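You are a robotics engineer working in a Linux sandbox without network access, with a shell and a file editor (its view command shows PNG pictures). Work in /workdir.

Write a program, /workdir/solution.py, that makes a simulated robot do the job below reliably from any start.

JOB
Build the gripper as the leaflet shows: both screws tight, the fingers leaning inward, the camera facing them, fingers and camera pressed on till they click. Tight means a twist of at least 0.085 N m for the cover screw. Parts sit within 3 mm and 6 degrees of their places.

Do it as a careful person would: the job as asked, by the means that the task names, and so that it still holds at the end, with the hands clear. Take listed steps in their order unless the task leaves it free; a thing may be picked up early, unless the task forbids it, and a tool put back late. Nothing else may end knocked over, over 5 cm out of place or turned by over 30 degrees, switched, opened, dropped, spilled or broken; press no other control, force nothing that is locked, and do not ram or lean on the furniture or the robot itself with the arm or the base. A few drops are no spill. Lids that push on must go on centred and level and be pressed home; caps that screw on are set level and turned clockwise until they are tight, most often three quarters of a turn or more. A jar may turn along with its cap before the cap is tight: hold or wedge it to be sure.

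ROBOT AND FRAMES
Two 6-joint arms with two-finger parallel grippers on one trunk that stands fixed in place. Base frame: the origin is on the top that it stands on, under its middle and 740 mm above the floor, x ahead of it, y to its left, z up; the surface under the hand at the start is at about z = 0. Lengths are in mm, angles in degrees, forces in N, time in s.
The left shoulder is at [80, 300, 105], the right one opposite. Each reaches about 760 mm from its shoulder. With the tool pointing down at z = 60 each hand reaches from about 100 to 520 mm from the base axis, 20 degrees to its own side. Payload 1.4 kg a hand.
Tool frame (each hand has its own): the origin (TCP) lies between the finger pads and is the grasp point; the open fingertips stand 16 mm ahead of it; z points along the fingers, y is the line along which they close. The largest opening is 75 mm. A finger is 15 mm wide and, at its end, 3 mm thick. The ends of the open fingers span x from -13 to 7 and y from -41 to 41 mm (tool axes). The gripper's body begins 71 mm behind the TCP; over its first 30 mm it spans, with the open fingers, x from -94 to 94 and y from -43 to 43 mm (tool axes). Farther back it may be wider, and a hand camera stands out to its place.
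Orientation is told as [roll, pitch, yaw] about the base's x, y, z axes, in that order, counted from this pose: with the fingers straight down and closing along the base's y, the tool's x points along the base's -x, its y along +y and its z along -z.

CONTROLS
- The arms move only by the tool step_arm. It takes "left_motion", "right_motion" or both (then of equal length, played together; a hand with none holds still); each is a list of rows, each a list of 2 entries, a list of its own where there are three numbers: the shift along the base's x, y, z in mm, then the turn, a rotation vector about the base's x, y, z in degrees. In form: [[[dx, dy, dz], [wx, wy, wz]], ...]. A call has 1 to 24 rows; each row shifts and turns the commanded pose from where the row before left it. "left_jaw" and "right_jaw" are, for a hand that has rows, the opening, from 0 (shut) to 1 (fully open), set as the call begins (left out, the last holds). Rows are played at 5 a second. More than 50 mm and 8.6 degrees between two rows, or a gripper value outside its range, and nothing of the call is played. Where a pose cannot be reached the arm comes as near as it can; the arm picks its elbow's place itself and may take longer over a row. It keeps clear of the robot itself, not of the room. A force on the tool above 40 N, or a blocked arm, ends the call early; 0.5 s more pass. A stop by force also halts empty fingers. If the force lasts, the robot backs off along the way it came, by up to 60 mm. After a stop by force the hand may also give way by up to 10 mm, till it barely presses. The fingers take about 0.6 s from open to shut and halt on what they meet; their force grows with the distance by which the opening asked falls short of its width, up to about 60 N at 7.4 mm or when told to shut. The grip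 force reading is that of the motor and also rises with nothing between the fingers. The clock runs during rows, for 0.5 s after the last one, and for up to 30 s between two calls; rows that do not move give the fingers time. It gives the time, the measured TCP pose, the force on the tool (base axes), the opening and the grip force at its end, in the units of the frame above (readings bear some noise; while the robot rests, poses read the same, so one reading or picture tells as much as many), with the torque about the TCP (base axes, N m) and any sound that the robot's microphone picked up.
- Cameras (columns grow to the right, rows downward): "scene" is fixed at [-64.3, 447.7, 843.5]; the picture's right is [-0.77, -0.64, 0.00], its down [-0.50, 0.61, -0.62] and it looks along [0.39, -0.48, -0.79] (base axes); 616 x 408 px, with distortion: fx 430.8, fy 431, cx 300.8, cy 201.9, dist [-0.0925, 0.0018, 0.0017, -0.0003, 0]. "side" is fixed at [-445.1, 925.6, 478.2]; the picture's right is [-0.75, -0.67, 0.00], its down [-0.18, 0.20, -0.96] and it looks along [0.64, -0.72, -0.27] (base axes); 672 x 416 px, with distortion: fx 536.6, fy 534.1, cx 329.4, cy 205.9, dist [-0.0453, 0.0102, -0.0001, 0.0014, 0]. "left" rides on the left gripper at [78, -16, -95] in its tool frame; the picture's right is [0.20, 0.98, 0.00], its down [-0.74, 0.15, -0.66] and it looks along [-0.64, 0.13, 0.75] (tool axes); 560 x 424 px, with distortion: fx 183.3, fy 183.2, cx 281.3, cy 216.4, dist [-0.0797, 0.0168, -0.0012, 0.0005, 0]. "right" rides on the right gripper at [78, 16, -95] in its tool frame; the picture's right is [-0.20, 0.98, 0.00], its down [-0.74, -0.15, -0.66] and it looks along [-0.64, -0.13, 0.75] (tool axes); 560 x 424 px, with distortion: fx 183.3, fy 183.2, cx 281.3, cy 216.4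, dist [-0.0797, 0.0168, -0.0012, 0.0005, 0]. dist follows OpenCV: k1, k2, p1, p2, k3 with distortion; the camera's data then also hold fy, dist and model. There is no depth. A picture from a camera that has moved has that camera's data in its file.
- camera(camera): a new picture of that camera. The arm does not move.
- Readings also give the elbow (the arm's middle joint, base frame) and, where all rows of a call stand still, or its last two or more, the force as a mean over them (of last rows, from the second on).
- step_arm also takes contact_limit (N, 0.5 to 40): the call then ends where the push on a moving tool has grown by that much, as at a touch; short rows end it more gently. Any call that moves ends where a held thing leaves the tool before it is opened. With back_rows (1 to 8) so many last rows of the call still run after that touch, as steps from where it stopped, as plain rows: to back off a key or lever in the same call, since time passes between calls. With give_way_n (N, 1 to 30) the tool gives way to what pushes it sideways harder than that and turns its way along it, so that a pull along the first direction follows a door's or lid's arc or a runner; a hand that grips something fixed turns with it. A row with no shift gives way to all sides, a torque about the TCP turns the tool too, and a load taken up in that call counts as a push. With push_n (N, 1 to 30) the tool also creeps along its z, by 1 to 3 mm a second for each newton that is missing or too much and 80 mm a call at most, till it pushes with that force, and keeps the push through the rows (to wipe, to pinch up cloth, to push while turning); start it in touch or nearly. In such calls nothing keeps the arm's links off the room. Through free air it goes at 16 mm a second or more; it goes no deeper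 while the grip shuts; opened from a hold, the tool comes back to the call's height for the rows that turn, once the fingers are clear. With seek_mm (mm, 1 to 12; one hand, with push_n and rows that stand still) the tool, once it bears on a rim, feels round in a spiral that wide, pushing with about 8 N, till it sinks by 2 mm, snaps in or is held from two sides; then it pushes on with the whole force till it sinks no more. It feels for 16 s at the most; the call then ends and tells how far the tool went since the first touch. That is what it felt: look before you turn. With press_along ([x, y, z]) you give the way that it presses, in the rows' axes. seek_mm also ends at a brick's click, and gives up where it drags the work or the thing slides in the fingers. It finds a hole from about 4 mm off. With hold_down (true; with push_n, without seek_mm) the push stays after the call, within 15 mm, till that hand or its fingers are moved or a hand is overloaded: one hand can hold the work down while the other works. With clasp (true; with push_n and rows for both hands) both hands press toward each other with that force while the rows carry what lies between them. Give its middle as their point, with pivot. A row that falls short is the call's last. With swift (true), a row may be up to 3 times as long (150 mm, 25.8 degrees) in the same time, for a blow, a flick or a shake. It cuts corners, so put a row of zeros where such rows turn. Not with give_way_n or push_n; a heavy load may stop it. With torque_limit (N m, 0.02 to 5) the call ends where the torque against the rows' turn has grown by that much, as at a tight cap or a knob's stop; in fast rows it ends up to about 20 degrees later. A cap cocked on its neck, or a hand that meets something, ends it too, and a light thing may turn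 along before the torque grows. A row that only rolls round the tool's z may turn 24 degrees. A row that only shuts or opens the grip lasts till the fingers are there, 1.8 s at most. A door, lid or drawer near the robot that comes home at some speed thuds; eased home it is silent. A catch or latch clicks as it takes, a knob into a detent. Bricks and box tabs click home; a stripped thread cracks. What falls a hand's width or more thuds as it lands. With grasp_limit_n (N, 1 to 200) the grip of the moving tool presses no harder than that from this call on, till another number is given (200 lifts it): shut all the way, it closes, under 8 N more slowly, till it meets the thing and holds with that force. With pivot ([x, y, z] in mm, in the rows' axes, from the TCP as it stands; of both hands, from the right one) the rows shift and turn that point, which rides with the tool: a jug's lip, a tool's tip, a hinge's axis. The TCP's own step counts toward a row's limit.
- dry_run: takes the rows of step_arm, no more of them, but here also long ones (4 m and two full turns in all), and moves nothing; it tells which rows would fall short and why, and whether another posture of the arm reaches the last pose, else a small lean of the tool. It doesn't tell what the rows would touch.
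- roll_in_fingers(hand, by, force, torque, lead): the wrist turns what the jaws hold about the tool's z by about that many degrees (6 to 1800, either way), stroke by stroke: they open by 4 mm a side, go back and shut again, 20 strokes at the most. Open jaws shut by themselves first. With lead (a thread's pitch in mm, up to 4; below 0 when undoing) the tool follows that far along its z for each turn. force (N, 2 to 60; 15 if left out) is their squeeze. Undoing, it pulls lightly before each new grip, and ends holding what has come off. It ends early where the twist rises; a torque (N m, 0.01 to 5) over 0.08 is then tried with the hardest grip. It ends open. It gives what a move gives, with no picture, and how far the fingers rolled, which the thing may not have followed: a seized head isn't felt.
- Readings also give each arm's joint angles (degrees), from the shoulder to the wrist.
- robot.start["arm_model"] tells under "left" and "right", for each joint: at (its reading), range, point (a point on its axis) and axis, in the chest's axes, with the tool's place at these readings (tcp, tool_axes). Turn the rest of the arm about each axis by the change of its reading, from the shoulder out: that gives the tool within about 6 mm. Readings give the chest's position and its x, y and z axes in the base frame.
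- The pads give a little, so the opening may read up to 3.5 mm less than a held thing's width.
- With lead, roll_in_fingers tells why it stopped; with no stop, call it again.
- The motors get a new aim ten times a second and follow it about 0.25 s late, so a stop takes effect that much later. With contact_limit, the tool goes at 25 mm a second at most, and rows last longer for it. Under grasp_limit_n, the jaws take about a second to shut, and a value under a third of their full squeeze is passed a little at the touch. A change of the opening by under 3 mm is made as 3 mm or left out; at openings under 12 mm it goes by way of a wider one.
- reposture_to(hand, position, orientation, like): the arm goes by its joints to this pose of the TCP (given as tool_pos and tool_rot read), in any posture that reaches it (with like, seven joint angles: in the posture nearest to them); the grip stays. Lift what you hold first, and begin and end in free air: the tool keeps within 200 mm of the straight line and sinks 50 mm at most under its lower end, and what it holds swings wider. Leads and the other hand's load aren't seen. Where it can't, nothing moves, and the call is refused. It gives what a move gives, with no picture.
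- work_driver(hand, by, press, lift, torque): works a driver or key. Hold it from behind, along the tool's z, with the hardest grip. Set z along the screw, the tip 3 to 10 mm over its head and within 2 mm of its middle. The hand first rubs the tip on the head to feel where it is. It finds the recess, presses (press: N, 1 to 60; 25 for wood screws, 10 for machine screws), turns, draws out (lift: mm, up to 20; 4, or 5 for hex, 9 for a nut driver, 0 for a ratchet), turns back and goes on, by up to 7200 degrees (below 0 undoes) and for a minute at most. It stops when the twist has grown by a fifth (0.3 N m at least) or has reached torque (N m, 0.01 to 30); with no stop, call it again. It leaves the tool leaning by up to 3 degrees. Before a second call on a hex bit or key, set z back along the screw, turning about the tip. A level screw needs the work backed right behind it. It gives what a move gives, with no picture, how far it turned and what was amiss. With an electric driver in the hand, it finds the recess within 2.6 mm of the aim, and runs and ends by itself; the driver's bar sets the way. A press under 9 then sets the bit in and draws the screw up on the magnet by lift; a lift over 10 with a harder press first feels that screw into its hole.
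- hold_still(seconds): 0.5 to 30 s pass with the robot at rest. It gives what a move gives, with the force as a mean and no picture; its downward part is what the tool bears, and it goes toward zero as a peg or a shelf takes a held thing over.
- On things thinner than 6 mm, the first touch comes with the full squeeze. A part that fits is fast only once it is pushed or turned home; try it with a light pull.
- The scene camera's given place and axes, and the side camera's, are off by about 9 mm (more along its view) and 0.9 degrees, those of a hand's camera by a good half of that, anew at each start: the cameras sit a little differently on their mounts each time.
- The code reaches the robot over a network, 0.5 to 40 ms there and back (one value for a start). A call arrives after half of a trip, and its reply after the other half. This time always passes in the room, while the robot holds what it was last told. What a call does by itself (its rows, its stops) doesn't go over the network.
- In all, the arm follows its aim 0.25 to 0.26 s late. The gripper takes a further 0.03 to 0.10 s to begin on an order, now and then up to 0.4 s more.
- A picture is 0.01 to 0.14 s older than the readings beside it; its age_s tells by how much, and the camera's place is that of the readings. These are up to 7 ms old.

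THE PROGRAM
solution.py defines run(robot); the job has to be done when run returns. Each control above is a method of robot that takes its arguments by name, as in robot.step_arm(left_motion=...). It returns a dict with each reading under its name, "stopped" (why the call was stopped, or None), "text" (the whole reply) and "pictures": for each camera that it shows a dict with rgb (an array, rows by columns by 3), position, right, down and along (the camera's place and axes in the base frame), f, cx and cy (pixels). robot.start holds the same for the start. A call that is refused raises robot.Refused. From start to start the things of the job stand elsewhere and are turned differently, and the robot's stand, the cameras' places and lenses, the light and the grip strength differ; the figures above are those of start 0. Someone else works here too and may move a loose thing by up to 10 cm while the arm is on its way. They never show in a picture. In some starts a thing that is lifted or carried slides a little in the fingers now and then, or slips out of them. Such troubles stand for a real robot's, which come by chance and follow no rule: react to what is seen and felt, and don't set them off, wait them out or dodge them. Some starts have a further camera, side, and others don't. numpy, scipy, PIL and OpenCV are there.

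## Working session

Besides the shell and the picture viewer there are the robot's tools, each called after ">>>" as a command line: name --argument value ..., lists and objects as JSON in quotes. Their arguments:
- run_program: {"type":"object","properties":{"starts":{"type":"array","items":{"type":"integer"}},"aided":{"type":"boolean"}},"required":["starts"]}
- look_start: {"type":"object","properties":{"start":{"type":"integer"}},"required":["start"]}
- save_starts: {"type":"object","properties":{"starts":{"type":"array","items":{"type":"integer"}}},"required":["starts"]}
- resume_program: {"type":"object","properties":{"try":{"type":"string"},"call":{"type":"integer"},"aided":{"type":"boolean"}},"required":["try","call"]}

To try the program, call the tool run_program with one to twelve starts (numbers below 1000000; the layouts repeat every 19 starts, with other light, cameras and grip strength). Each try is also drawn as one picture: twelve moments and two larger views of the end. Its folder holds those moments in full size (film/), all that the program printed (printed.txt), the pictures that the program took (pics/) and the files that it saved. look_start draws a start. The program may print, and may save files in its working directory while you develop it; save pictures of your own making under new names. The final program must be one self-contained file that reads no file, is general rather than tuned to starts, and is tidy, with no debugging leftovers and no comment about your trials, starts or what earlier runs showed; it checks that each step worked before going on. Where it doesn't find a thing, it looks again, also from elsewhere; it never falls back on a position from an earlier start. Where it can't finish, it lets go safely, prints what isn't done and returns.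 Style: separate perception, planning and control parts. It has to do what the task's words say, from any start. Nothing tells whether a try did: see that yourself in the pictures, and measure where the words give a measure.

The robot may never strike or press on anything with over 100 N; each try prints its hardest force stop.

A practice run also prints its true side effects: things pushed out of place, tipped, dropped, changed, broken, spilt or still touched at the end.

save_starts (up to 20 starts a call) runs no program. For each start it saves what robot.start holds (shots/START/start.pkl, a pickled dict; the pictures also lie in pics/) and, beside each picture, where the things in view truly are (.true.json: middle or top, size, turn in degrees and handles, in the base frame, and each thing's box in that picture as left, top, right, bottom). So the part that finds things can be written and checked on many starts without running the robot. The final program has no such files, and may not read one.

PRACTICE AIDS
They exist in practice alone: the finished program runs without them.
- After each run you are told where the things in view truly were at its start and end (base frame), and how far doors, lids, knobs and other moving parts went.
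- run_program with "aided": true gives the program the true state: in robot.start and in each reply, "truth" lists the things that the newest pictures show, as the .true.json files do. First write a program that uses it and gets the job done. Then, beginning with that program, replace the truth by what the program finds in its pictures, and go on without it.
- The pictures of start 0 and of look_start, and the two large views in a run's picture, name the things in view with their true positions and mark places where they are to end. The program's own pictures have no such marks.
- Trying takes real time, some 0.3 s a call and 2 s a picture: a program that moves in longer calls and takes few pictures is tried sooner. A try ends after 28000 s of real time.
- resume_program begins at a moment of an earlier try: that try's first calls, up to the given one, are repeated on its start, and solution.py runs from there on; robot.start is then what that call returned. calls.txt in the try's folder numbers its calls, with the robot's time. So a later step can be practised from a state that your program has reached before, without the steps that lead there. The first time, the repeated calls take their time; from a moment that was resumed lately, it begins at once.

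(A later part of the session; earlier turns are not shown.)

```bash
cd /workdir; sed -n '/== cover/,/== tightensecondscrew/p' runs/044_start2/log.txt | grep -v "stops so far': '[0-9], the hardest at 40 N'}$" | cut -c1-220
```

```text
== cover: call 206, t=351.9 real 413 cpu 36 wait {'step_arm': 288.0, 'camera': 67.3}
first screw 0.97 right G(60,w9.9,lip0) 0.97 [-0.00 0.00 1.00] 0 False
over (0.87,0.92) False T[-1.0 0.2 0.0 y0 t0/0]
lifted [0.17 0.22 0.70 0.07 -0.05 0.26] (0.74) 8.40 T[-1.1 -0.8 0.5 y0 t0/0]
arrived (0.95,0.69) [-1.64 -1.68 16.64] 8.40 T[-1.1 0.8 0.8 y0 t0/0]
SLID 1.02 1.21 [0.23 -0.19 -0.67 -2.33 10.78 1.04]
tried (0.94,0.75) [0.00 0.00] [-1.75 0.70 4.26] [1.35 0.71 3.59]
SLID 0.89 1.23 [-2.71 -0.33 -7.27 -2.07 11.10 0.28]
tried (0.95,0.73) [-0.00 0.00] [-0.32 -0.10 10.09] [0.23 0.92 6.54]
tried (0.96,0.66) [0.00 -0.00] [-0.47 -0.12 10.37] [-0.85 0.99 7.99]
tried (0.98,0.59) [0.33 0.44] [0.41 -0.26 10.42] [-1.54 1.32 10.13]
tried (0.97,0.73) [-0.77 -0.14] [0.73 0.88 10.48] [-1.20 0.88 11.33]
tried (0.98,0.71) [0.80 -0.51] [0.22 1.22 10.29] [-1.12 1.24 12.04]
tried (0.97,0.62) [-0.29 1.06] [-0.19 2.75 10.06] [-1.04 -0.38 10.10]
tried (0.98,0.68) [-0.57 -1.09] [-1.83 5.14 1.64] [2.05 0.86 9.25]
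pushed 4.00 [-0.92 5.35 1.29] [1.02 0.88 9.30] ()
relaxed [-1.05 5.87 1.67] [-0.80 0.70 5.60]
inspect screw left 0
inspect screw left 0
recognised screw 0.08 True [0.33 0.41 0.85] [366.78 -80.71 64.96]
examined False T[29.9 -16.6 -58.4 y0 t78/0]
left (0.87) [-0.12 0.27 0.83 0.03 0.02 -0.44] T[29.9 -16.6 -58.4 y0 t78/0]
hunt screw [363.09 -80.43 10.00] 4 ((0.47,(401.00,-92.00,10.00)),(0.27,(459.00,-202.00,2.00)),(0.18,(483.00,-204.00,2.00)),(0.17,(336.00,-114.00,72.00)))
recognised screw 0.49 True [0.58 -0.78 0.24] [394.46 -97.95 12.27]
examined True T[-1.4 0.5 -0.4 y0 t78/76]
Trying to fit the first screw: it has fallen off its seat.

first screw 0.97 right G(105,w9.9,lip0) 0.97 [-0.00 0.00 1.00] 0 False
over (0.91,0.91) False T[-1.1 0.5 0.0 y0 t0/0]
lifted [-0.00 -0.36 -0.25 0.13 0.04 0.46] (0.84) 8.40 T[-0.5 0.3 0.1 y0 t2/0]
arrived (0.95,0.85) [-1.70 -2.88 16.73] 8.40 T[0.1 0.8 -0.3 y0 t1/0]
tried (0.95,0.66) [0.00 0.00] [-0.19 -0.10 0.51] [0.36 0.56 0.19]
pushed 4.00 [-0.13 -0.31 0.42] [0.35 0.88 4.04] ()
relaxed [-0.35 -0.27 0.65] [0.60 0.90 -0.30]
left (0.94,0.74) [0.21 0.03 0.31 0.00 0.08 -0.18] T[-0.8 0.8 0.2 y0 t0/0]
Done: fit the first screw.
== firstscrew: call 358, t=605.1 real 729 cpu 66 wait {'step_arm': 540.9, 'camera': 100.5}
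  ! 443 {'stopped': 'stopped in row 15 (right hand): the torque grew by the amount asked; the commanded pose is now the measured one', 'stopped in row 15 (right hand)': 'the torque grew by the amount asked; the commanded
twists 18 (0.14,0.18,0.20,0.24)
  ! 455 {'stopped': 'stopped in row 3 (right hand): the torque grew by the amount asked; the commanded pose is now the measured one', 'stopped in row 3 (right hand)': 'the torque grew by the amount asked; the commanded p
twists 5 (0.42,0.38,0.42,0.41)
turned right 24 2242.50 (0.21,0.40) ()
tight (0.91,0.95) 0.25 T[-0.6 0.6 0.2 y0 t0/0]
Done: tighten the first screw.
== tightenfirstscrew: call 463, t=824.9 real 1014 cpu 67 wait {'step_arm': 822.8, 'camera': 102.8}
second screw 0.53 right G(-51,w18.662966817194466,lip0) 0.70 [0.78 0.59 0.23] None ([236.99 45.27],[0.78 0.59 0.23])
inspect screw right 1
inspect screw right 2
over (0.89,None) True T[-1.1 0.4 -0.3 y0 t78/77]
lifted [0.61 0.18 0.18 -0.04 -0.11 0.39] (0.71) 17.40 T[-0.5 0.8 -0.5 y0 t81/76]
set down [-0.46 -0.43 0.04 0.31 0.22 0.04] [-0.14 0.28 2.91]
hunt screw [236.34 44.80 10.00] 4 ((0.62,(236.00,44.00,4.00)),(0.17,(487.00,209.00,2.00)),(0.15,(380.00,2.00,11.00)),(0.12,(305.00,-61.00,11.00)))
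recognised screw 0.55 True [0.52 -0.83 0.19] [229.80 38.57 4.48]
examined True T[-1.2 0.8 -0.5 y0 t78/79]
second screw 0.74 right G(47,w9.9,lip0) 0.78 [0.67 0.72 0.19] 13 False
over (0.63,0.73) False T[0.9 -1.2 -0.5 y0 t78/79]
SLID 0.96 1.12 [-2.83 0.01 1.50 -0.30 7.18 0.46]
lifted [-0.62 -0.60 -1.00 -2.06 1.55 -0.32] (0.66) 8.40 T[-0.5 -1.0 -0.1 y0 t78/76]
SLID 1.00 1.25 [1.54 -0.22 1.02 -0.09 -10.01 -2.38]
arrived (None,0.67) [0.91 -1.13 18.18] 8.40 T[-0.7 0.5 -1.7 y0 t2/1]
SLID 0.90 1.14 [-1.88 -0.04 -1.95 0.05 18.23 2.69]
  ! 527 {'stopped': 'stopped in row 10 (right hand): the force on the tool passed its limit at 40 N (the readings are from after the stop); the commanded pose is now the measured one', 'stops so far': '1, the hardest at 
Trying to fit the second screw: the right arm fell short: stopped in row 10 (right hand): the force on the tool passed its limit at 40 N (the readings are from after the stop); the commanded pose is now the measured one.

set down [2.70 -1.94 -1.90 0.47 -0.56 0.68] [0.41 0.05 1.72]
hunt screw [231.19 52.22 10.00] 4 ((0.58,(230.00,51.00,4.00)),(0.26,(409.00,-332.00,6.00)),(0.18,(300.00,-153.00,11.00)),(0.15,(380.00,2.00,11.00)))
recognised screw 0.60 True [0.57 -0.79 0.22] [233.92 42.76 5.13]
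examined True T[-0.9 1.5 -1.2 y0 t78/78]
second screw 0.79 right G(111,w9.9,lip0) 0.90 [-0.36 0.91 0.21] 9 False
over (0.84,0.79) False T[-1.4 2.3 -1.2 y0 t78/78]
lifted [-0.24 0.48 -0.39 0.24 0.10 -0.19] (0.62) 8.40 T[-2.3 1.4 -1.3 y0 t78/78]
arrived (None,0.66) [0.65 -0.24 16.62] 8.40 T[0.5 0.1 -3.2 y0 t1/1]
SLID 1.00 1.17 [2.69 -0.06 1.07 -0.19 -14.38 -1.68]
tried (None,0.73) [0.00 0.00] [-1.37 1.28 7.72] [0.36 -0.53 2.58]
tried (None,0.69) [-0.00 0.00] [0.59 1.18 6.49] [-0.60 -0.34 3.08]
tried (None,0.69) [0.00 -0.00] [0.84 0.69 6.36] [-0.51 -0.72 2.83]
  ! 592 {'stopped': 'stopped in row 7 (right hand): the force on the tool passed its limit at 40 N (the readings are from after the stop); the commanded pose is now the measured one', 'stops so far': '2, the hardest at 4
Trying to fit the second screw: the right arm fell short: stopped in row 7 (right hand): the force on the tool passed its limit at 40 N (the readings are from after the stop); the commanded pose is now the measured one.

set down [-1.13 -0.65 0.41 -0.07 -0.02 -0.14] [0.38 0.24 4.29]
hunt screw [225.99 47.12 10.00] 4 ((0.59,(226.00,46.00,3.00)),(0.24,(294.00,-158.00,12.00)),(0.23,(91.00,265.00,1.00)),(0.22,(424.00,-288.00,2.00)))
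recognised screw 0.57 True [0.57 -0.80 0.20] [229.52 38.39 4.63]
examined True T[-1.2 1.1 -0.7 y0 t78/78]
second screw 0.39 right G(110,w9.9,lip0) 0.90 [-0.34 0.92 0.20] 9 False
over (0.95,0.90) False T[-1.5 1.5 -0.7 y0 t78/78]
lifted [-0.21 0.34 -0.39 0.21 0.08 -0.25] (0.73) 8.40 T[-2.0 1.1 -0.4 y0 t79/78]
arrived (None,0.67) [1.27 -0.49 16.80] 8.40 T[0.8 -0.3 -3.4 y0 t2/0]
tried (None,0.66) [0.00 0.00] [-0.12 -0.79 2.43] [-0.69 -1.00 2.36]
pushed 4.00 [0.69 -1.34 1.89] [-0.29 -0.05 3.69] ()
relaxed [-0.13 -0.67 2.67] [1.10 -1.50 -0.10]
left (None,0.84) [0.21 0.02 1.10 -0.01 0.02 0.03] T[-0.7 0.7 -0.7 y0 t0/0]
Done: fit the second screw.
== secondscrew: call 651, t=1215.5 real 1469 cpu 100 wait {'step_arm': 1186.9, 'camera': 158.5}
  ! 731 {'stopped': 'stopped in row 23 (right hand): the torque grew by the amount asked; the commanded pose is now the measured one', 'stops so far': '2, the hardest at 40 N', 'stopped in row 23 (right hand)': 'the torq
  ! 737 {'stopped': 'stopped in row 3 (right hand): the torque grew by the amount asked; the commanded pose is now the measured one', 'stops so far': '2, the hardest at 40 N', 'stopped in row 3 (right hand)': 'the torque
twists 5 (0.32,0.34,0.21,0.12)
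  ! 747 {'stopped': 'stopped in row 2 (right hand): the torque grew by the amount asked; the commanded pose is now the measured one', 'stops so far': '2, the hardest at 40 N', 'stopped in row 2 (right hand)': 'the torque
twists 4 (0.39,0.41,0.44,0.30)
turned right 24 2265.00 (0.22,0.38) ()
tight (0.90,0.95) -0.09 T[-0.7 0.4 0.5 y0 t0/0]
Done: tighten the second screw.
== tightensecondscrew: call 755, t=1435.8 real 1732 cpu 101 wait {'step_arm': 1447.8, 'camera': 160.5}
```

View /workdir/runs/044_start2/film.png

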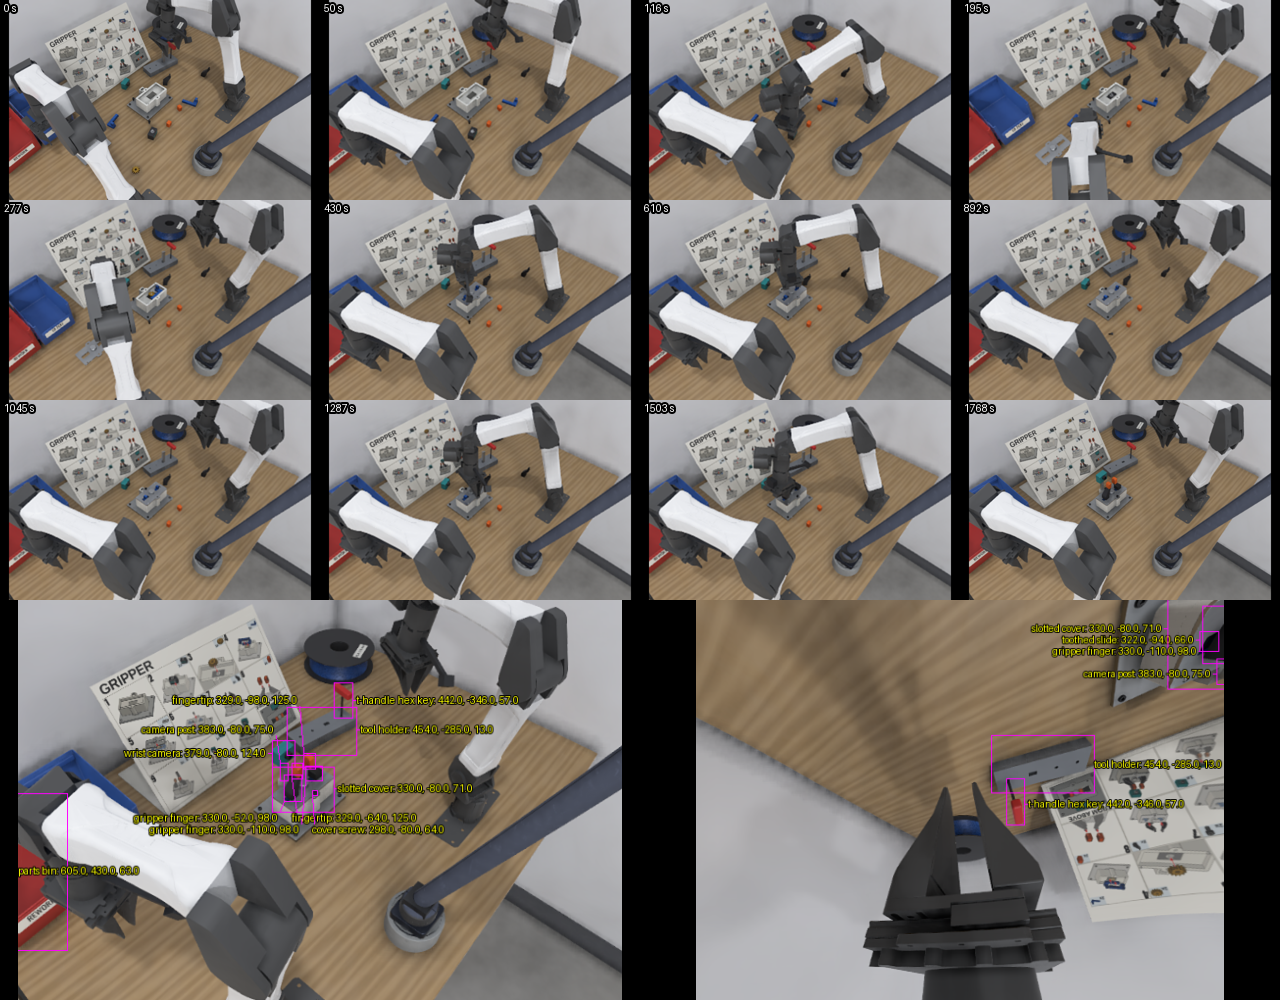

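```bash
cd /workdir; sed -n '/== secondfingertip/,/== camerapost/p' runs/044_start1/log.txt | cut -c1-150; sed -n '/== firstfingertip/,/== secondfingertip/p' runs/044_start9/log.txt | cut -c1-150
```

```text
== secondfingertip: call 673, t=1111.1 real 1480 cpu 55 wait {'step_arm': 1284.6, 'camera': 117.8}
camera post 0.78 right G(90,w14,lip0) 0.78 [-0.00 0.00 1.00] 0 False
over (None,0.93) False T[-1.0 1.1 0.3 y4 t0/0]
SLID 1.16 1.34 [2.57 1.07 -4.60 2.46 -2.17 2.83]
lifted [0.35 -0.00 0.25 2.13 -0.52 -3.39] (0.88) 13.20 T[0.6 -0.7 -2.0 y5 t0/2]
arrived (None,0.80) [-0.13 -1.67 29.91] 13.00 T[0.0 0.3 -0.6 y5 t3/1]
tried (None,0.81) [0.00 0.00] [0.05 0.39 19.94] [0.31 1.28 3.01]
tried (None,0.83) [-0.00 0.00] [-0.04 -0.25 19.72] [0.14 0.42 1.67]
tried (None,0.83) [0.00 -0.00] [-0.10 -0.08 19.58] [0.93 1.32 2.89]
tried (None,0.84) [0.33 0.44] [-0.33 -0.05 19.46] [1.06 1.29 3.51]
tried (None,0.87) [-0.77 -0.14] [-0.30 -0.33 19.45] [0.57 1.02 3.40]
tried (None,0.85) [0.80 -0.51] [0.76 0.50 19.32] [0.66 1.02 2.82]
tried (None,0.87) [-0.29 1.06] [0.00 -0.01 19.34] [0.58 0.81 3.08]
tried (None,0.86) [-0.57 -1.09] [-0.60 -0.26 19.38] [0.19 0.58 2.55]
tried (None,0.87) [1.27 0.46] [0.97 0.91 19.29] [0.50 1.33 2.31]
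tried (None,0.89) [-1.35 0.55] [-0.47 -0.03 19.64] [0.32 0.55 2.37]
tried (None,0.87) [0.66 -1.41] [0.50 -1.33 20.44] [0.71 0.74 2.87]
tried (None,0.87) [0.49 1.57] [-0.20 0.28 19.32] [1.29 1.26 2.84]
tried (None,0.90) [-1.50 -0.87] [-1.04 -0.32 19.46] [0.45 0.64 2.74]
tried (None,0.86) [1.78 -0.39] [0.43 0.63 19.21] [-0.35 0.34 2.77]
tried (None,0.91) [-1.10 1.56] [-2.04 2.30 20.32] [1.28 1.15 2.96]
tried (None,0.89) [-0.25 -1.97] [0.79 -2.10 20.36] [1.34 0.78 2.66]
tried (None,0.86) [1.57 1.33] [1.27 1.37 19.44] [0.54 1.52 2.89]
tried (None,0.91) [-2.13 0.09] [-2.66 -0.73 20.09] [0.14 -0.18 2.14]
Trying to fit the camera post: it does not go in.

set down [0.08 0.51 -0.17 0.22 0.00 0.09] [0.13 -0.28 5.22]
recognised camera post 0.38 True [0.00 -0.00 1.00] [229.15 0.38 42.95]
examined True T[-0.8 -1.3 0.0 y0 t0/0]
camera post 0.84 left G(-90,w14,lip0) 0.90 [-0.00 -0.00 1.00] 1 False
over (0.87,0.92) False T[-0.7 -1.8 0.1 y-2 t0/0]
lifted [0.02 0.03 -0.25 0.12 0.01 0.01] (0.87) 13.20 T[-0.6 -1.1 -0.8 y-3 t0/0]
arrived (None,0.88) [-2.96 -2.94 29.69] 13.20 T[0.2 -1.4 -1.4 y-3 t1/1]
tried (None,0.94) [0.00 0.00] [1.22 1.70 21.01] [-0.37 -0.06 2.28]
tried (None,0.86) [-0.00 0.00] [0.86 0.84 21.06] [1.73 -1.05 3.61]
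tried (None,0.89) [0.00 -0.00] [-0.25 -0.55 17.72] [1.36 -1.41 1.41]
tried (None,0.88) [0.33 0.44] [-0.42 -0.07 13.87] [2.26 -1.42 0.96]
pushed 8.00 [-0.43 -0.84 -0.09] [0.89 -0.44 7.86] ()
relaxed [0.29 -0.23 1.25] [2.60 -0.30 0.30]
left (None,0.88) [-0.15 -0.22 -0.67 0.31 -0.21 0.56] T[0.1 -0.8 0.9 y-1 t0/0]
Done: fit the camera post.
== camerapost: call 871, t=1351.6 real 1766 cpu 62 wait {'step_arm': 1528.7, 'camera': 153.8}
== firstfingertip: call 614, t=1087.1 real 1513 cpu 57 wait {'step_arm': 1306.7, 'camera': 125.3}
second fingertip 0.68 right G(180,w18,lip0) 0.68 [-0.00 -0.00 1.00] 1 False
over (None,0.72) False T[-4.4 1.9 0.5 y-1 t0/0]
SLID 1.06 1.26 [2.40 -0.15 -4.31 0.53 2.19 -0.02]
lifted [5.14 0.34 2.22 0.43 -2.26 -0.20] (0.81) 16.30 T[-0.3 0.5 -2.2 y-1 t0/2]
SLID 1.23 1.38 [-1.23 -0.25 2.66 1.12 -11.82 0.37]
arrived (None,0.83,0.92) [2.82 1.41 22.80] 16.30 T[0.4 -2.4 -0.3 y0 t1/11]
tried (None,0.92,0.87) [0.00 0.00] [0.34 0.64 10.36] [-1.07 -0.40 9.64]
tried (None,0.92,0.92) [-0.00 0.00] [0.58 3.05 10.62] [0.54 0.97 10.86]
tried (None,0.93,0.93) [0.00 -0.00] [0.12 1.38 10.60] [-0.61 -0.04 10.19]
tried (0.95,0.91,0.93) [0.33 0.44] [-0.70 1.83 10.71] [-0.45 0.36 10.29]
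tried (None,0.95,0.94) [-0.77 -0.14] [-0.33 2.29 10.60] [-0.61 0.29 10.90]
tried (None,0.90,0.88) [0.80 -0.51] [-1.05 1.04 10.39] [-1.70 -0.56 9.39]
tried (None,0.88,0.94) [-0.29 1.06] [-1.41 2.63 10.62] [-1.52 -0.75 11.39]
tried (None,0.84,0.91) [-0.57 -1.09] [-0.96 0.86 10.90] [-0.21 0.50 11.28]
tried (None,0.89,0.94) [1.27 0.46] [-1.09 -0.83 10.65] [-0.89 -0.01 10.55]
tried (None,0.81,0.94) [-1.35 0.55] [-2.24 0.58 10.81] [-0.56 0.18 10.65]
tried (None,0.93,0.94) [0.66 -1.41] [-1.84 1.03 10.89] [-1.37 -0.42 9.92]
tried (None,0.88,0.94) [0.49 1.57] [-0.88 1.80 10.90] [0.76 1.44 11.91]
tried (0.94,0.87,0.94) [-1.50 -0.87] [-1.35 3.09 11.09] [-0.66 0.15 11.24]
tried (None,0.92,0.90) [1.78 -0.39] [0.77 0.11 10.49] [-0.55 0.04 10.63]
tried (None,0.87,0.94) [-1.10 1.56] [-2.75 1.77 11.01] [-1.70 -0.74 9.33]
tried (None,0.92,0.94) [-0.25 -1.97] [-0.61 0.69 10.94] [-0.43 0.40 10.75]
tried (None,0.84,0.89) [1.57 1.33] [-0.98 1.54 10.96] [-0.67 -0.02 10.37]
tried (None,0.90,0.92) [-2.13 0.09] [-3.48 1.32 10.87] [-0.86 -0.44 10.55]
Trying to fit the second fingertip: it does not go in.

SLID 0.89 1.39 [1.21 0.06 0.21 0.36 -1.56 -0.14]
set down [0.20 -0.82 -0.94 -0.06 -0.03 0.12] [0.03 0.46 4.40]
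recognised fingertip 0.84 True [0.00 -0.01 1.00] [224.77 1.94 11.55]
examined True T[-0.2 -0.9 0.6 y-0 t0/0]
second fingertip 0.90 left G(-90,w14,lip0) 0.90 [0.00 -0.01 1.00] 0 False
over (0.77,0.91) False T[-1.2 -0.9 0.6 y1 t0/0]
lifted [-0.11 0.88 0.80 0.16 0.01 0.01] (0.82) 12.40 T[-0.7 -0.6 -0.5 y-1 t1/1]
arrived (0.94,0.82,0.77) [0.02 1.79 21.82] 12.40 T[0.7 -0.2 -1.1 y-1 t0/0]
tried (0.93,0.87,0.82) [0.00 0.00] [1.79 3.91 -0.73] [-0.03 0.11 6.20]
pushed 20.00 [1.09 4.97 -3.15] [-0.68 0.20 20.08] ()
relaxed [0.91 3.28 0.22] [0.50 0.00 1.20]
left (0.94,0.88) [0.60 0.40 -0.93 -0.04 0.06 -0.42] T[-0.7 0.4 0.6 y-0 t0/0]
Done: fit the second fingertip.
== secondfingertip: call 799, t=1374.0 real 1983 cpu 65 wait {'step_arm': 1735.4, 'camera': 160.2}
```

```bash
cd /workdir; ls; wc -l src/*.py; grep -n "notice_slide" -r src; grep -n "LOST_MOTION" -r src; grep -n "slip" -r src
```

```text
build.py
dev
keep
pics
runs
shots
show_true.py
solution.py
src
start0
   117 src/a_geometry.py
   134 src/b_shape.py
   210 src/c_parts.py
   155 src/d_arm.py
   262 src/e_vision.py
   240 src/f_belief.py
   358 src/g_scene.py
    48 src/h_clutter.py
   478 src/i_plan.py
   230 src/j_control.py
   542 src/k_job.py
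  2774 total
src/g_scene.py:99:            start = self.notice_slide(thing, picture)
src/g_scene.py:329:    def notice_slide(self, thing, picture):
src/k_job.py:11:LOST_MOTION = 0.5
src/k_job.py:521:                arm.creep(-np.sign(drift) * tip.pose[:3, 0], abs(drift) + LOST_MOTION)
src/i_plan.py:114:    def slip(self, pose):
src/k_job.py:289:        """Sets down what a hand still carries, or notes that it has slipped out; opens jaws that are shut."""
src/k_job.py:297:                print(f"The {move.thing.kind.name} has slipped out of the fingers.")
src/k_job.py:402:        if self.move.hold.slip(thing.pose) > 8:
```

```bash
cd /workdir; cat src/k_job.py
```

```text
# ----------------------------------------------------------------------------
# The job
# ----------------------------------------------------------------------------

LOOSE_KINDS = (HOLDER, COVER, RACK, CAMERA, TIP, PINION, MOTOR, FINGER, SCREW)
MISHAPS = (Trouble, ArithmeticError, LookupError, ValueError, cv2.error)
THREAD = 6.0
TIGHT = 0.14
LOST_MOTION = 0.5
SEARCH = np.array([0.55 * np.sqrt(max(k - 2, 0)) * np.array([np.cos(2.4 * k), np.sin(2.4 * k)]) for k in range(18)])


@dataclass(eq=False)
class Seat:
    """Where a part belongs on the one under it.

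    On its way there it can catch on ledges so many mm higher, and it takes a shove (N) to pass them.
    It is pressed home with up to push (N), or else let go drop mm higher.
    """
    name: str
    kind: Kind
    under: "Seat"
    pose: np.ndarray
    ledges: tuple
    shove: float = 0.0
    push: float = 8.0
    clicks: bool = False
    drop: float = 0.0
    thing: Thing = None

    @property
    def place(self):
        return self.under.thing.pose @ self.pose

    @property
    def nominal(self):
        """Its pose in the housing's axes, as the leaflet has it."""
        return self.under.nominal @ self.pose if self.under else self.pose

    @property
    def slide(self):
        """The seat of the slide with which it runs, if there is one."""
        return self if self.kind is RACK else self.under and self.under.slide

    def bears(self, thing):
        """Whether that thing sits here."""
        off = as_step(inv(self.place) @ thing.pose @ self.kind.alignment(thing.pose, self.place))
        return norm(off[:3]) < 2.7 and norm(off[3:]) < 15


def leaflet(housing):
    """The seats, in the order of the leaflet."""
    base = Seat("housing", HOUSING, None, np.eye(4), (), thing=housing)
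    motor = Seat("motor", MOTOR, base, shift([0, 0, 24.3]), (27.7,), push=0, drop=13)
    pinion = Seat("pinion", PINION, motor, shift([0, 0, 28]), (10,))
    racks = [Seat(f"{which} slide", RACK, base, upright(x, 0, TRAY, turn), (10.5,))
             for which, x, turn in (("first", 36, 0), ("second", -36, 180))]
    cover = Seat("cover", COVER, base, shift([0, 0, RIM]), (17.5, 4))
    screws = [Seat(f"{which} screw", SCREW, base, shift([0, y, LID - 12 + THREAD]), (6,), push=4)
              for which, y in (("first", 32), ("second", -32))]
    fingers = [Seat(rack.name.replace("slide", "finger"), FINGER, rack, shift([0, 0, 15.5]), (12,), push=34, clicks=True)
               for rack in racks]
    tips = [Seat(finger.name + "tip", TIP, finger, shift([-19, 0, 46]), (12,), shove=12, push=20) for finger in fingers]
    post = Seat("camera post", POST, base, shift([0, 53, 32.2]), (20,))
    camera = Seat("camera", CAMERA, post, shift([0, 0, 74.8]), (10,), push=34, clicks=True)
    return [motor, pinion, *racks, cover, *screws, *fingers, *tips, post, camera]


class Handler:
    """Looks for parts, takes them and sets them down."""

    def __init__(self, robot):
        self.scene = Scene(robot.start)
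        self.belief = self.scene.belief
        self.rig = Rig(robot, self.belief)
        self.arms = {hand: Arm(self.rig, hand) for hand in HANDS}
        self.planner = Planner(self.scene, self.rig.postures)
        self.move, self.picture = None, None
        self.lost, self.misleading = [], []

    def survey(self):
        """Looks over the whole table with each hand in turn."""
        if self.scene.pictures: return  # dev
        for hand, arm in self.arms.items():
            self.scene.pictures.append(self.rig.picture(hand, self.rig.robot.start))
            self.scene.see_own_hand(self.scene.pictures[-1])
            arm.travel([arm.solve(shift([-48, 0, 56]) @ turned_about(arm.pose[:3, 3], [0, -8, 0]) @ arm.pose)], 10)
            arm.travel([PARKED])
        for hand, arm in self.arms.items():
            for postures in SURVEY, SECOND_SURVEY:
                for posture in postures:
                    arm.travel([posture])
                    self.scene.pictures.append(self.rig.picture(hand))
                self.scene.see_own_hand(self.scene.pictures[-1])
                arm.travel([PARKED])
                if self.scene.locate_housing(hand):
                    break
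            else:
                raise Trouble("the housing is not to be seen")

    def take_stock(self):
        for kind in LOOSE_KINDS:
            hints = self.scene.search(kind) + [None] * kind.count
            self.lost += [(kind, hint) for hint in hints[:kind.count - len(self.scene.all(kind))]]
            if kind is HOLDER and self.scene.all(HOLDER):
                self.scene.find_post(self.scene.pictures)
        self.planner.clutter = Clutter(self.scene)
        if self.lost:
            self.recover()
            self.planner.clutter = Clutter(self.scene)

    def look(self, hand, *things):
        """Takes a picture and follows the things in it; tells whether it showed the last one."""
        self.picture = self.rig.picture(hand)
        fits = [self.scene.follow(thing, self.picture) for thing in things]
        self.fits = [f and round(f.agreement, 2) for f in fits]  # dev
        return bool(fits[-1])

    def views(self, points, targets, count, but=None):
        """Takes so many pictures of the points, one by one and from different sides."""
        for hand, tool in itertools.islice(self.planner.viewpoints(points, targets, but), count + 4):
            if count == 0:
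                return
            try:
                self.go(self.arms[hand], tool, VIEW_OPENING)
            except Trouble as trouble:
                print(trouble)
                continue
            self.look(hand, self.scene.housing)
            count -= 1
            yield self.picture

    def inspect(self, thing, times=1):
        """Looks at a thing from close by, from several sides if need be; tells whether it is where it should be."""
        seen = 0
        for picture in self.views(thing.points, CLOSE_BY, times + 1, thing):
            seen += bool(self.scene.follow(thing, picture))
            log("inspect", thing.kind.name, picture.hand, seen)
            snap(self, [thing])
            if seen == times:
                break
        return seen > 0

    def examine(self, thing):
        """Finds out anew how a thing lies; tells whether it is there at all."""
        found = self.scene.reconsider(thing, list(self.views(thing.points, CLOSE_BY, 4, thing)))
        log("examined", found, truth_of(self, thing))
        snap(self, [thing])
        return found

    def hunt(self, kind, near=None):
        """Looks for a missing thing: around where it was last known to be, then everywhere."""
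        pictures = []
        cleared = [place for place in self.misleading if (norm(self.misleading - place, axis=1) < 15).sum() > 2]

        def possible(place):
            free = kind is not POST or self.planner.clutter.gap(np.array([[*place[:2], 10, 0]]))[0] > 5
            return free and all(norm(place[:2] - old[:2]) > 15 for old in cleared)

        for points, count in self.planner.hiding_places(near):
            pictures += self.views(points, FROM_AFAR, count)
            suspects = self.scene.suspects(kind, pictures[-8:], possible)
            log("hunt", kind.name, points.mean(0), len(pictures), self.scene.debug)
            for suspect in suspects[:2]:
                thing = self.belief.add(kind, suspect.pose, np.eye(6))
                if self.examine(thing):
                    if kind is HOLDER:
                        self.scene.find_post(pictures)
                    return True
                cleared.append(thing.middle)
                self.belief.things.remove(thing)
        return False

    def lose(self, thing):
        """Forgets how a thing lies, and notes that it has to be looked for."""
        self.lost.append((thing.kind, self.belief.located(thing, self.rig.postures)[0][:3, 3]))
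        self.belief.things.remove(thing)

    def distrust(self, thing):
        """Loses a thing that could not be taken; a place that keeps misleading is not believed again."""
        self.misleading.append(thing.middle)
        self.lose(thing)

    def recover(self):
        while self.lost:
            self.hunt(*self.lost.pop(0))

    def go(self, arm, goal, opening=None):
        """Brings the hand to a pose by a clear way, the other arm standing aside."""
        for other in self.arms.values():
            if other is not arm:
                self.park(other)
        (posture,), (room,) = arm.true.solve(goal)
        if room < 1:
            raise Trouble(f"the {arm.hand} arm cannot reach that far")
        self.reach(arm, posture, opening)

    def park(self, arm):
        if np.abs(arm.posture - PARKED).max() > 5:
            self.reach(arm, PARKED)

    def reach(self, arm, posture, opening=None):
        path = self.planner.room(arm.hand).path(arm.posture, posture, max(opening or 0, arm.opening))
        if path is None:
            raise Trouble(f"no clear way for the {arm.hand} arm")
        arm.travel(path, opening)

    def close_on(self, thing, hold):
        """Comes down on a thing, looking again and again, and shuts the jaws; tells whether they hold it."""
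        arm = self.arms[hold.hand]
        for stages in ((12, 2),), ((3, 1.2), (0, 0.8)):
            for height, within in stages:
                arm.settle(shift([0, 0, height]) @ thing.pose @ hold.pose, within)
            self.look(hold.hand, self.scene.housing, thing)
        return hold.grip.fits(arm.jaws(0, 4))

    def pick(self, move):
        """Makes sure that a thing is still there, and takes it up."""
        thing, hold, hand = move.thing, move.hold, move.hold.hand
        arm, rise = self.arms[hand], approach(thing.kind, move.up)

        def above():
            return shift([0, 0, rise]) @ thing.pose @ hold.pose

        def come_over():
            self.go(arm, above(), hold.grip.opening)
            return self.look(hand, self.scene.housing, thing)

        self.belief.loosen(thing, level_spread(thing.kind, thing.pose, 2, 2, 0, 0, 0, 3))
        hidden = self.scene.bared(apply(above(), self.belief.mounts[hand][:3, 3]), thing.points, thing).mean() < 0.6
        if hidden or not come_over():
            if not self.inspect(thing, 2):
                self.distrust(thing)
                raise Trouble("it is not where it was")
            come_over()
        log("over", self.fits, hidden, truth_of(self, thing))
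        snap(self, [thing])
        if not self.close_on(thing, hold):
            log("missed", arm.opening, truth_of(self, thing))
            self.distrust(thing)
            arm.jaws(hold.grip.opening, 3)
            arm.rise(rise)
            raise Trouble("it was not between the fingers")
        self.belief.hand_over(thing, hand, self.rig.postures)
        self.belief.clamp(thing, hold)
        self.move = move
        self.lift(arm, thing)
        self.look(hand, thing)
        log("lifted", as_step(hold.pose @ thing.pose), self.fits, arm.opening, truth_of(self, thing))

    def lift(self, arm, thing):
        """Raises a held thing, or lets go of it if it does not come along."""
        for _ in range(2):
            arm.rise(15)
            if arm.held_back:
                arm.relax()
                self.let_go(arm, thing)
                self.distrust(thing)
                raise Trouble("it is stuck fast")

    def let_go(self, arm, thing):
        self.belief.hand_over(thing, None, self.rig.postures)
        grip, self.move = self.move.hold.grip, None
        arm.jaws(grip.opening - 1, 3)
        arm.rise(approach(thing.kind, thing.up))

    def set_down(self, arm, thing, spot):
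        """Leaves a held thing on the table; if it may topple, it is looked for anew."""
        def goal(height):
            return shift([0, 0, height]) @ spot @ inv(thing.pose)

        self.go(arm, goal(25))
        self.look(arm.hand, self.scene.housing, thing)
        arm.settle(goal(4), 2, thing.middle)
        arm.slide([goal(height) for height in np.linspace(3, -4, 8)], 2)
        log("set down", as_step(inv(spot) @ arm.pose @ thing.pose), arm.force)
        arm.relax()
        self.let_go(arm, thing)
        if spot[2, 2] < 0.99:
            self.lose(thing)
        else:
            self.belief.reset(thing, upright(*thing.pose[:2, 3], 0, yaw_of(thing.pose)), spread(1.5, 1.5, 0.1, 0.1, 0.1, 2))
            thing.clear = self.look(arm.hand, thing)
            snap(self, [thing])

    def empty_hands(self):
        """Sets down what a hand still carries, or notes that it has slipped out; opens jaws that are shut."""
        if self.move:
            move, arm = self.move, self.arms[self.move.hold.hand]
            if move.hold.grip.fits(arm.jaws(0)):
                self.lift(arm, move.thing)
                self.set_down(arm, move.thing, self.planner.resting_place(move))
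                move.thing.clear = False
            else:
                print(f"The {move.thing.kind.name} has slipped out of the fingers.")
                self.move = None
                self.lose(move.thing)
                arm.rise(20)
        for arm in self.arms.values():
            if arm.shut:
                arm.jaws(arm.opening + SPARE, 3)
                arm.rise(25)


class Builder(Handler):
    """Fits the parts, one seat after the other."""

    def __init__(self, robot):
        super().__init__(robot)
        self.seats, self.todo = [], {"find the parts and fit them": None}

    def steps(self):
        for seat in self.seats:
            yield f"fit the {seat.name}", partial(self.fit, seat)
            if seat.kind is SCREW:
                yield f"tighten the {seat.name}", partial(self.tighten, seat)
        yield "centre the slides", self.centre

    def build(self):
        if self.seats: return self.go_on()  # dev
        self.survey()
        checkpoint(self, "survey")
        self.take_stock()
        self.seats = leaflet(self.scene.housing)
        self.todo = dict(self.steps())
        checkpoint(self, "stock")
        self.go_on()  # dev
    def go_on(self):  # dev
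        for name, step in list(self.todo.items()):
            self.planner.attempts = []
            self.persist(name, step)
            del self.todo[name]
            print(f"Done: {name}.")
            checkpoint(self, name.replace("fit the", "").replace(" the", "").replace(" ", ""))

    def persist(self, name, step):
        """Tries a step until it has worked, clearing up after each failure."""
        for _ in range(12):
            try:
                self.empty_hands()
                return step()
            except MISHAPS as trouble:
                print(f"Trying to {name}: {trouble}.")
                log(__import__("traceback").format_exc() * (not isinstance(trouble, Trouble)))
        raise Hopeless(f"all tries to {name} have failed")

    def loose(self, kind):
        """The things of a kind that are still to be fitted, each of them well known."""
        for thing in self.scene.all(kind):
            if not thing.fitted and not thing.clear and not self.examine(thing):
                self.lose(thing)
        self.recover()
        if all(thing.fitted for thing in self.scene.all(kind)) and not self.hunt(kind):
            raise Hopeless(f"the {kind.name} is nowhere to be seen")
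        return [thing for thing in self.scene.all(kind) if not thing.fitted]

    def fit(self, seat):
        """Brings a part to its seat, by way of spots on the table if it needs another hold."""
        turns = seat.kind.likenesses
        for _ in range(5):
            things = self.loose(seat.kind)
            for thing in things:
                if seat.bears(thing) and not seat.clicks:
                    return self.accept(thing, seat)
            places = seat.place @ shift([0, 0, seat.drop]) @ turns
            move = self.planner.choose(things, places, seat.ledges[0] - seat.drop + 12)
            if not move.thing:
                for thing in things:
                    self.distrust(thing)
                raise Trouble("no hand can take it there")
            log(seat.name, move.merit, move.hold.hand, move.hold.grip, move.hold.liking, move.up, move.place, move.spot is not None and (move.spot[:2, 3], move.spot[2, :3]))
            arm = self.arms[move.hold.hand]
            self.planner.attempts.append(move.hold)
            self.pick(move)
            if move.spot is None:
                self.insert(arm, move.thing, seat, turns[move.place])
                return self.release(arm, move.thing, seat)
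            self.set_down(arm, move.thing, move.spot)
        raise Trouble("no hold leads to the seat")

    def insert(self, arm, thing, seat, turn):
        """Lowers a held part past each ledge, lifting it and trying a little aside where it catches, and presses it home."""
        marks = list(dict.fromkeys([self.scene.housing, seat.under.thing, thing]))

        def held():
            return thing.pose @ inv(turn)

        def goal(height, aside=(0, 0)):
            return seat.place @ shift([*aside, height]) @ inv(held())

        def offset():
            return (inv(seat.place) @ arm.pose @ held())[:3, 3]

        def press(force):
            arm.push(goal(offset()[2], offset()[:2] / 2), force, held()[:3, 3])

        self.go(arm, goal(seat.ledges[0] + 12))
        self.look(arm.hand, *marks)
        log("arrived", self.fits, offset(), arm.opening, truth_of(self, thing))
        if self.move.hold.slip(thing.pose) > 8:
            raise Trouble("it has slid too far in the fingers")
        arm.sounds.clear()
        for ledge in seat.ledges:
            drift = np.zeros(2)
            for aside in SEARCH:
                arm.settle(goal(ledge + 2.5, aside - drift), 0.7, held()[:3, 3])
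                self.look(arm.hand, *marks)
                snap(self, marks[::-1]) if not aside.any() else 0
                arm.slide([goal(ledge + height, aside - drift) for height in np.linspace(1.5, -7, 9)], 2)
                drift += 0.4 * (offset()[:2] - aside)
                if seat.shove:
                    press(seat.shove)
                log("tried", self.fits, aside, offset(), arm.force)
                if offset()[2] < ledge - min(3, 0.55 * ledge) - 0.17 * seat.shove:
                    break
            else:
                raise Trouble("it does not go in")
        aside = offset()[:2] / 2
        arm.slide([goal(height, aside) for height in np.linspace(offset()[2] - 3, seat.drop - (not seat.drop), 6)], 2)
        for force in np.linspace(0, seat.push, int(seat.push / 4) + 1)[1:]:
            if seat.clicks and arm.sounds:
                break
            press(force)
        log("pushed", seat.push and force, offset(), arm.force, arm.sounds)
        arm.relax()
        log("relaxed", offset(), arm.force)
        if seat.clicks and not arm.sounds:
            raise Trouble("it does not click")

    def release(self, arm, thing, seat):
        """Lets go of a part in its seat, and makes sure that it sits there."""
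        self.let_go(arm, thing)
        self.belief.relabel(thing, seat.kind.alignment(thing.pose, seat.place))
        thing.pose = thing.pose @ shift([0, 0, -seat.drop])
        self.belief.loosen(thing, spread(2, 2, 2, 2, 2, 2))
        if seat.under.slide:
            self.loosen_slides(0.8)
        self.belief.assume(partial(self.belief.relative, thing, seat.under.thing, self.rig.postures),
                           seat.pose, [0.5, 0.5, 1.5, 0.5, 0.5, 1 if seat.kind.period else 30])
        thing.fitted = True
        seen = self.look(arm.hand, self.scene.housing, thing) or self.inspect(thing) or self.examine(thing)
        log("left", self.fits, as_step(inv(seat.place) @ thing.pose), truth_of(self, thing))
        snap(self, [thing, seat.under.thing])
        if not seen and self.hunt(thing.kind, thing.middle):
            self.belief.things.remove(thing)
            raise Trouble("it has fallen off its seat")
        if not seat.bears(thing) and not seat.clicks:
            thing.fitted, thing.clear = False, False
            raise Trouble("it does not sit right")
        self.accept(thing, seat)

    def accept(self, thing, seat):
        self.belief.relabel(thing, seat.kind.alignment(thing.pose, seat.place))
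        seat.thing, thing.fitted = thing, True

    def tighten(self, seat):
        """Turns a screw down with the fingers until it twists back hard."""
        housing, screw, home = seat.under.thing, seat.thing, seat.pose @ shift([0, 0, -THREAD])
        hand, tools = self.planner.stroke(screw, housing.pose @ home)
        if len(tools) < 6:
            raise Trouble("there is no room to turn it")
        arm, stroke, turned = self.arms[hand], inv(housing.pose) @ tools, 0.0
        self.go(arm, shift([0, 0, 25]) @ tools[0], 20)
        self.look(hand, housing, screw)
        tools = housing.pose @ stroke
        twists = [0.0, 0.0]
        while turned < 360 * THREAD + 1200:
            arm.settle(tools[0], 1.2)
            arm.jaws(0, 4)
            reached, twist = arm.twist_through(shift([0, 0, -3 * (turned < 300)]) @ tools)
            turned, twists = turned + max(reached, 3) * Planner.STROKE_STEP, [twists[1], twist]
            arm.relax()
            arm.jaws(20)
            if min(twists) > TIGHT:
                break
            arm.slide(tools[reached::-1], 0)
        log("turned", hand, len(tools), turned, twists, arm.sounds)
        arm.rise(25)
        self.belief.loosen(screw, spread(0.2, 0.2, 3, 0.1, 0.1, 1))
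        screw.pose = housing.pose @ home @ shift([0, 0, max(THREAD - turned / 360, 0) / 2])
        seen = self.look(hand, housing, screw) or self.inspect(screw)
        height = (inv(housing.pose @ home) @ screw.pose)[2, 3]
        log("tight", self.fits, height, truth_of(self, screw))
        snap(self, [screw, housing])
        if min(twists) <= TIGHT or not seen or height > 1.8:
            raise Trouble("it is not tight yet")

    def loosen_slides(self, sigma):
        """Allows for a shift of the slides and of what they carry; the pinion couples them, with some play."""
        first, second = ([seat.thing for seat in self.seats if seat.thing and seat.slide is slide]
                         for slide in self.seats if slide.kind is RACK)
        for things, share in (first + second, 1), (first, 0.3), (second, 0.3):
            self.belief.loosen_jointly(things, share * sigma)

    def slides_drift(self):
        """Looks how far the slides stand outward of their places."""
        tips = [seat for seat in self.seats if seat.kind is TIP]
        things = self.scene.all(FINGER) + [seat.thing for seat in tips]
        self.loosen_slides(1.5)
        pictures = self.views(np.vstack([seat.thing.points for seat in tips]), CLOSE_BY, 3)
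        if not sum(bool(self.scene.follow(thing, picture)) for picture in pictures for thing in things):
            raise Trouble("the fingers are not to be seen")
        log("drift", [(inv(self.scene.housing.pose @ s.nominal) @ s.thing.pose)[0, 3] for s in self.seats if s.slide], slides_truth(self))
        snap(self, things[::-1], 50)
        return np.mean([(inv(self.scene.housing.pose @ seat.nominal) @ seat.thing.pose)[0, 3] for seat in tips])

    def centre(self):
        """Pressing parts on shifts the slides: leads them back to their places by a fingertip."""
        for _ in range(5):
            drift = self.slides_drift()
            tip, hold = self.planner.best_hold(self.scene.all(TIP), across(11, 10, y=18))
            if abs(drift) < 0.4 or not tip:
                return
            arm = self.arms[hold.hand]
            self.go(arm, shift([0, 0, 30]) @ tip.pose @ hold.pose, hold.grip.opening)
            self.look(arm.hand, self.scene.housing, tip)
            if self.close_on(tip, hold):
                log("gripped", arm.pose[:3, 3], arm.force, slides_truth(self))
                arm.creep(-np.sign(drift) * tip.pose[:3, 0], abs(drift) + LOST_MOTION)
                log("led", arm.pose[:3, 3], arm.force)
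            self.empty_hands()

    def withdraw(self):
        """Leaves both hands empty and clear of everything."""
        for step in (self.empty_hands, self.empty_hands, *(partial(self.park, arm) for arm in self.arms.values())):
            try:
                step()
            except MISHAPS as trouble:
                print(trouble)


def run(robot):
    builder = Builder(robot)
    try:
        builder.build()
    except (Hopeless, *MISHAPS) as trouble:
        print(f"Not finished, as {trouble}. Still to do: {', '.join(builder.todo)}.")
    else:
        print("The gripper is built.")
    builder.withdraw()
```

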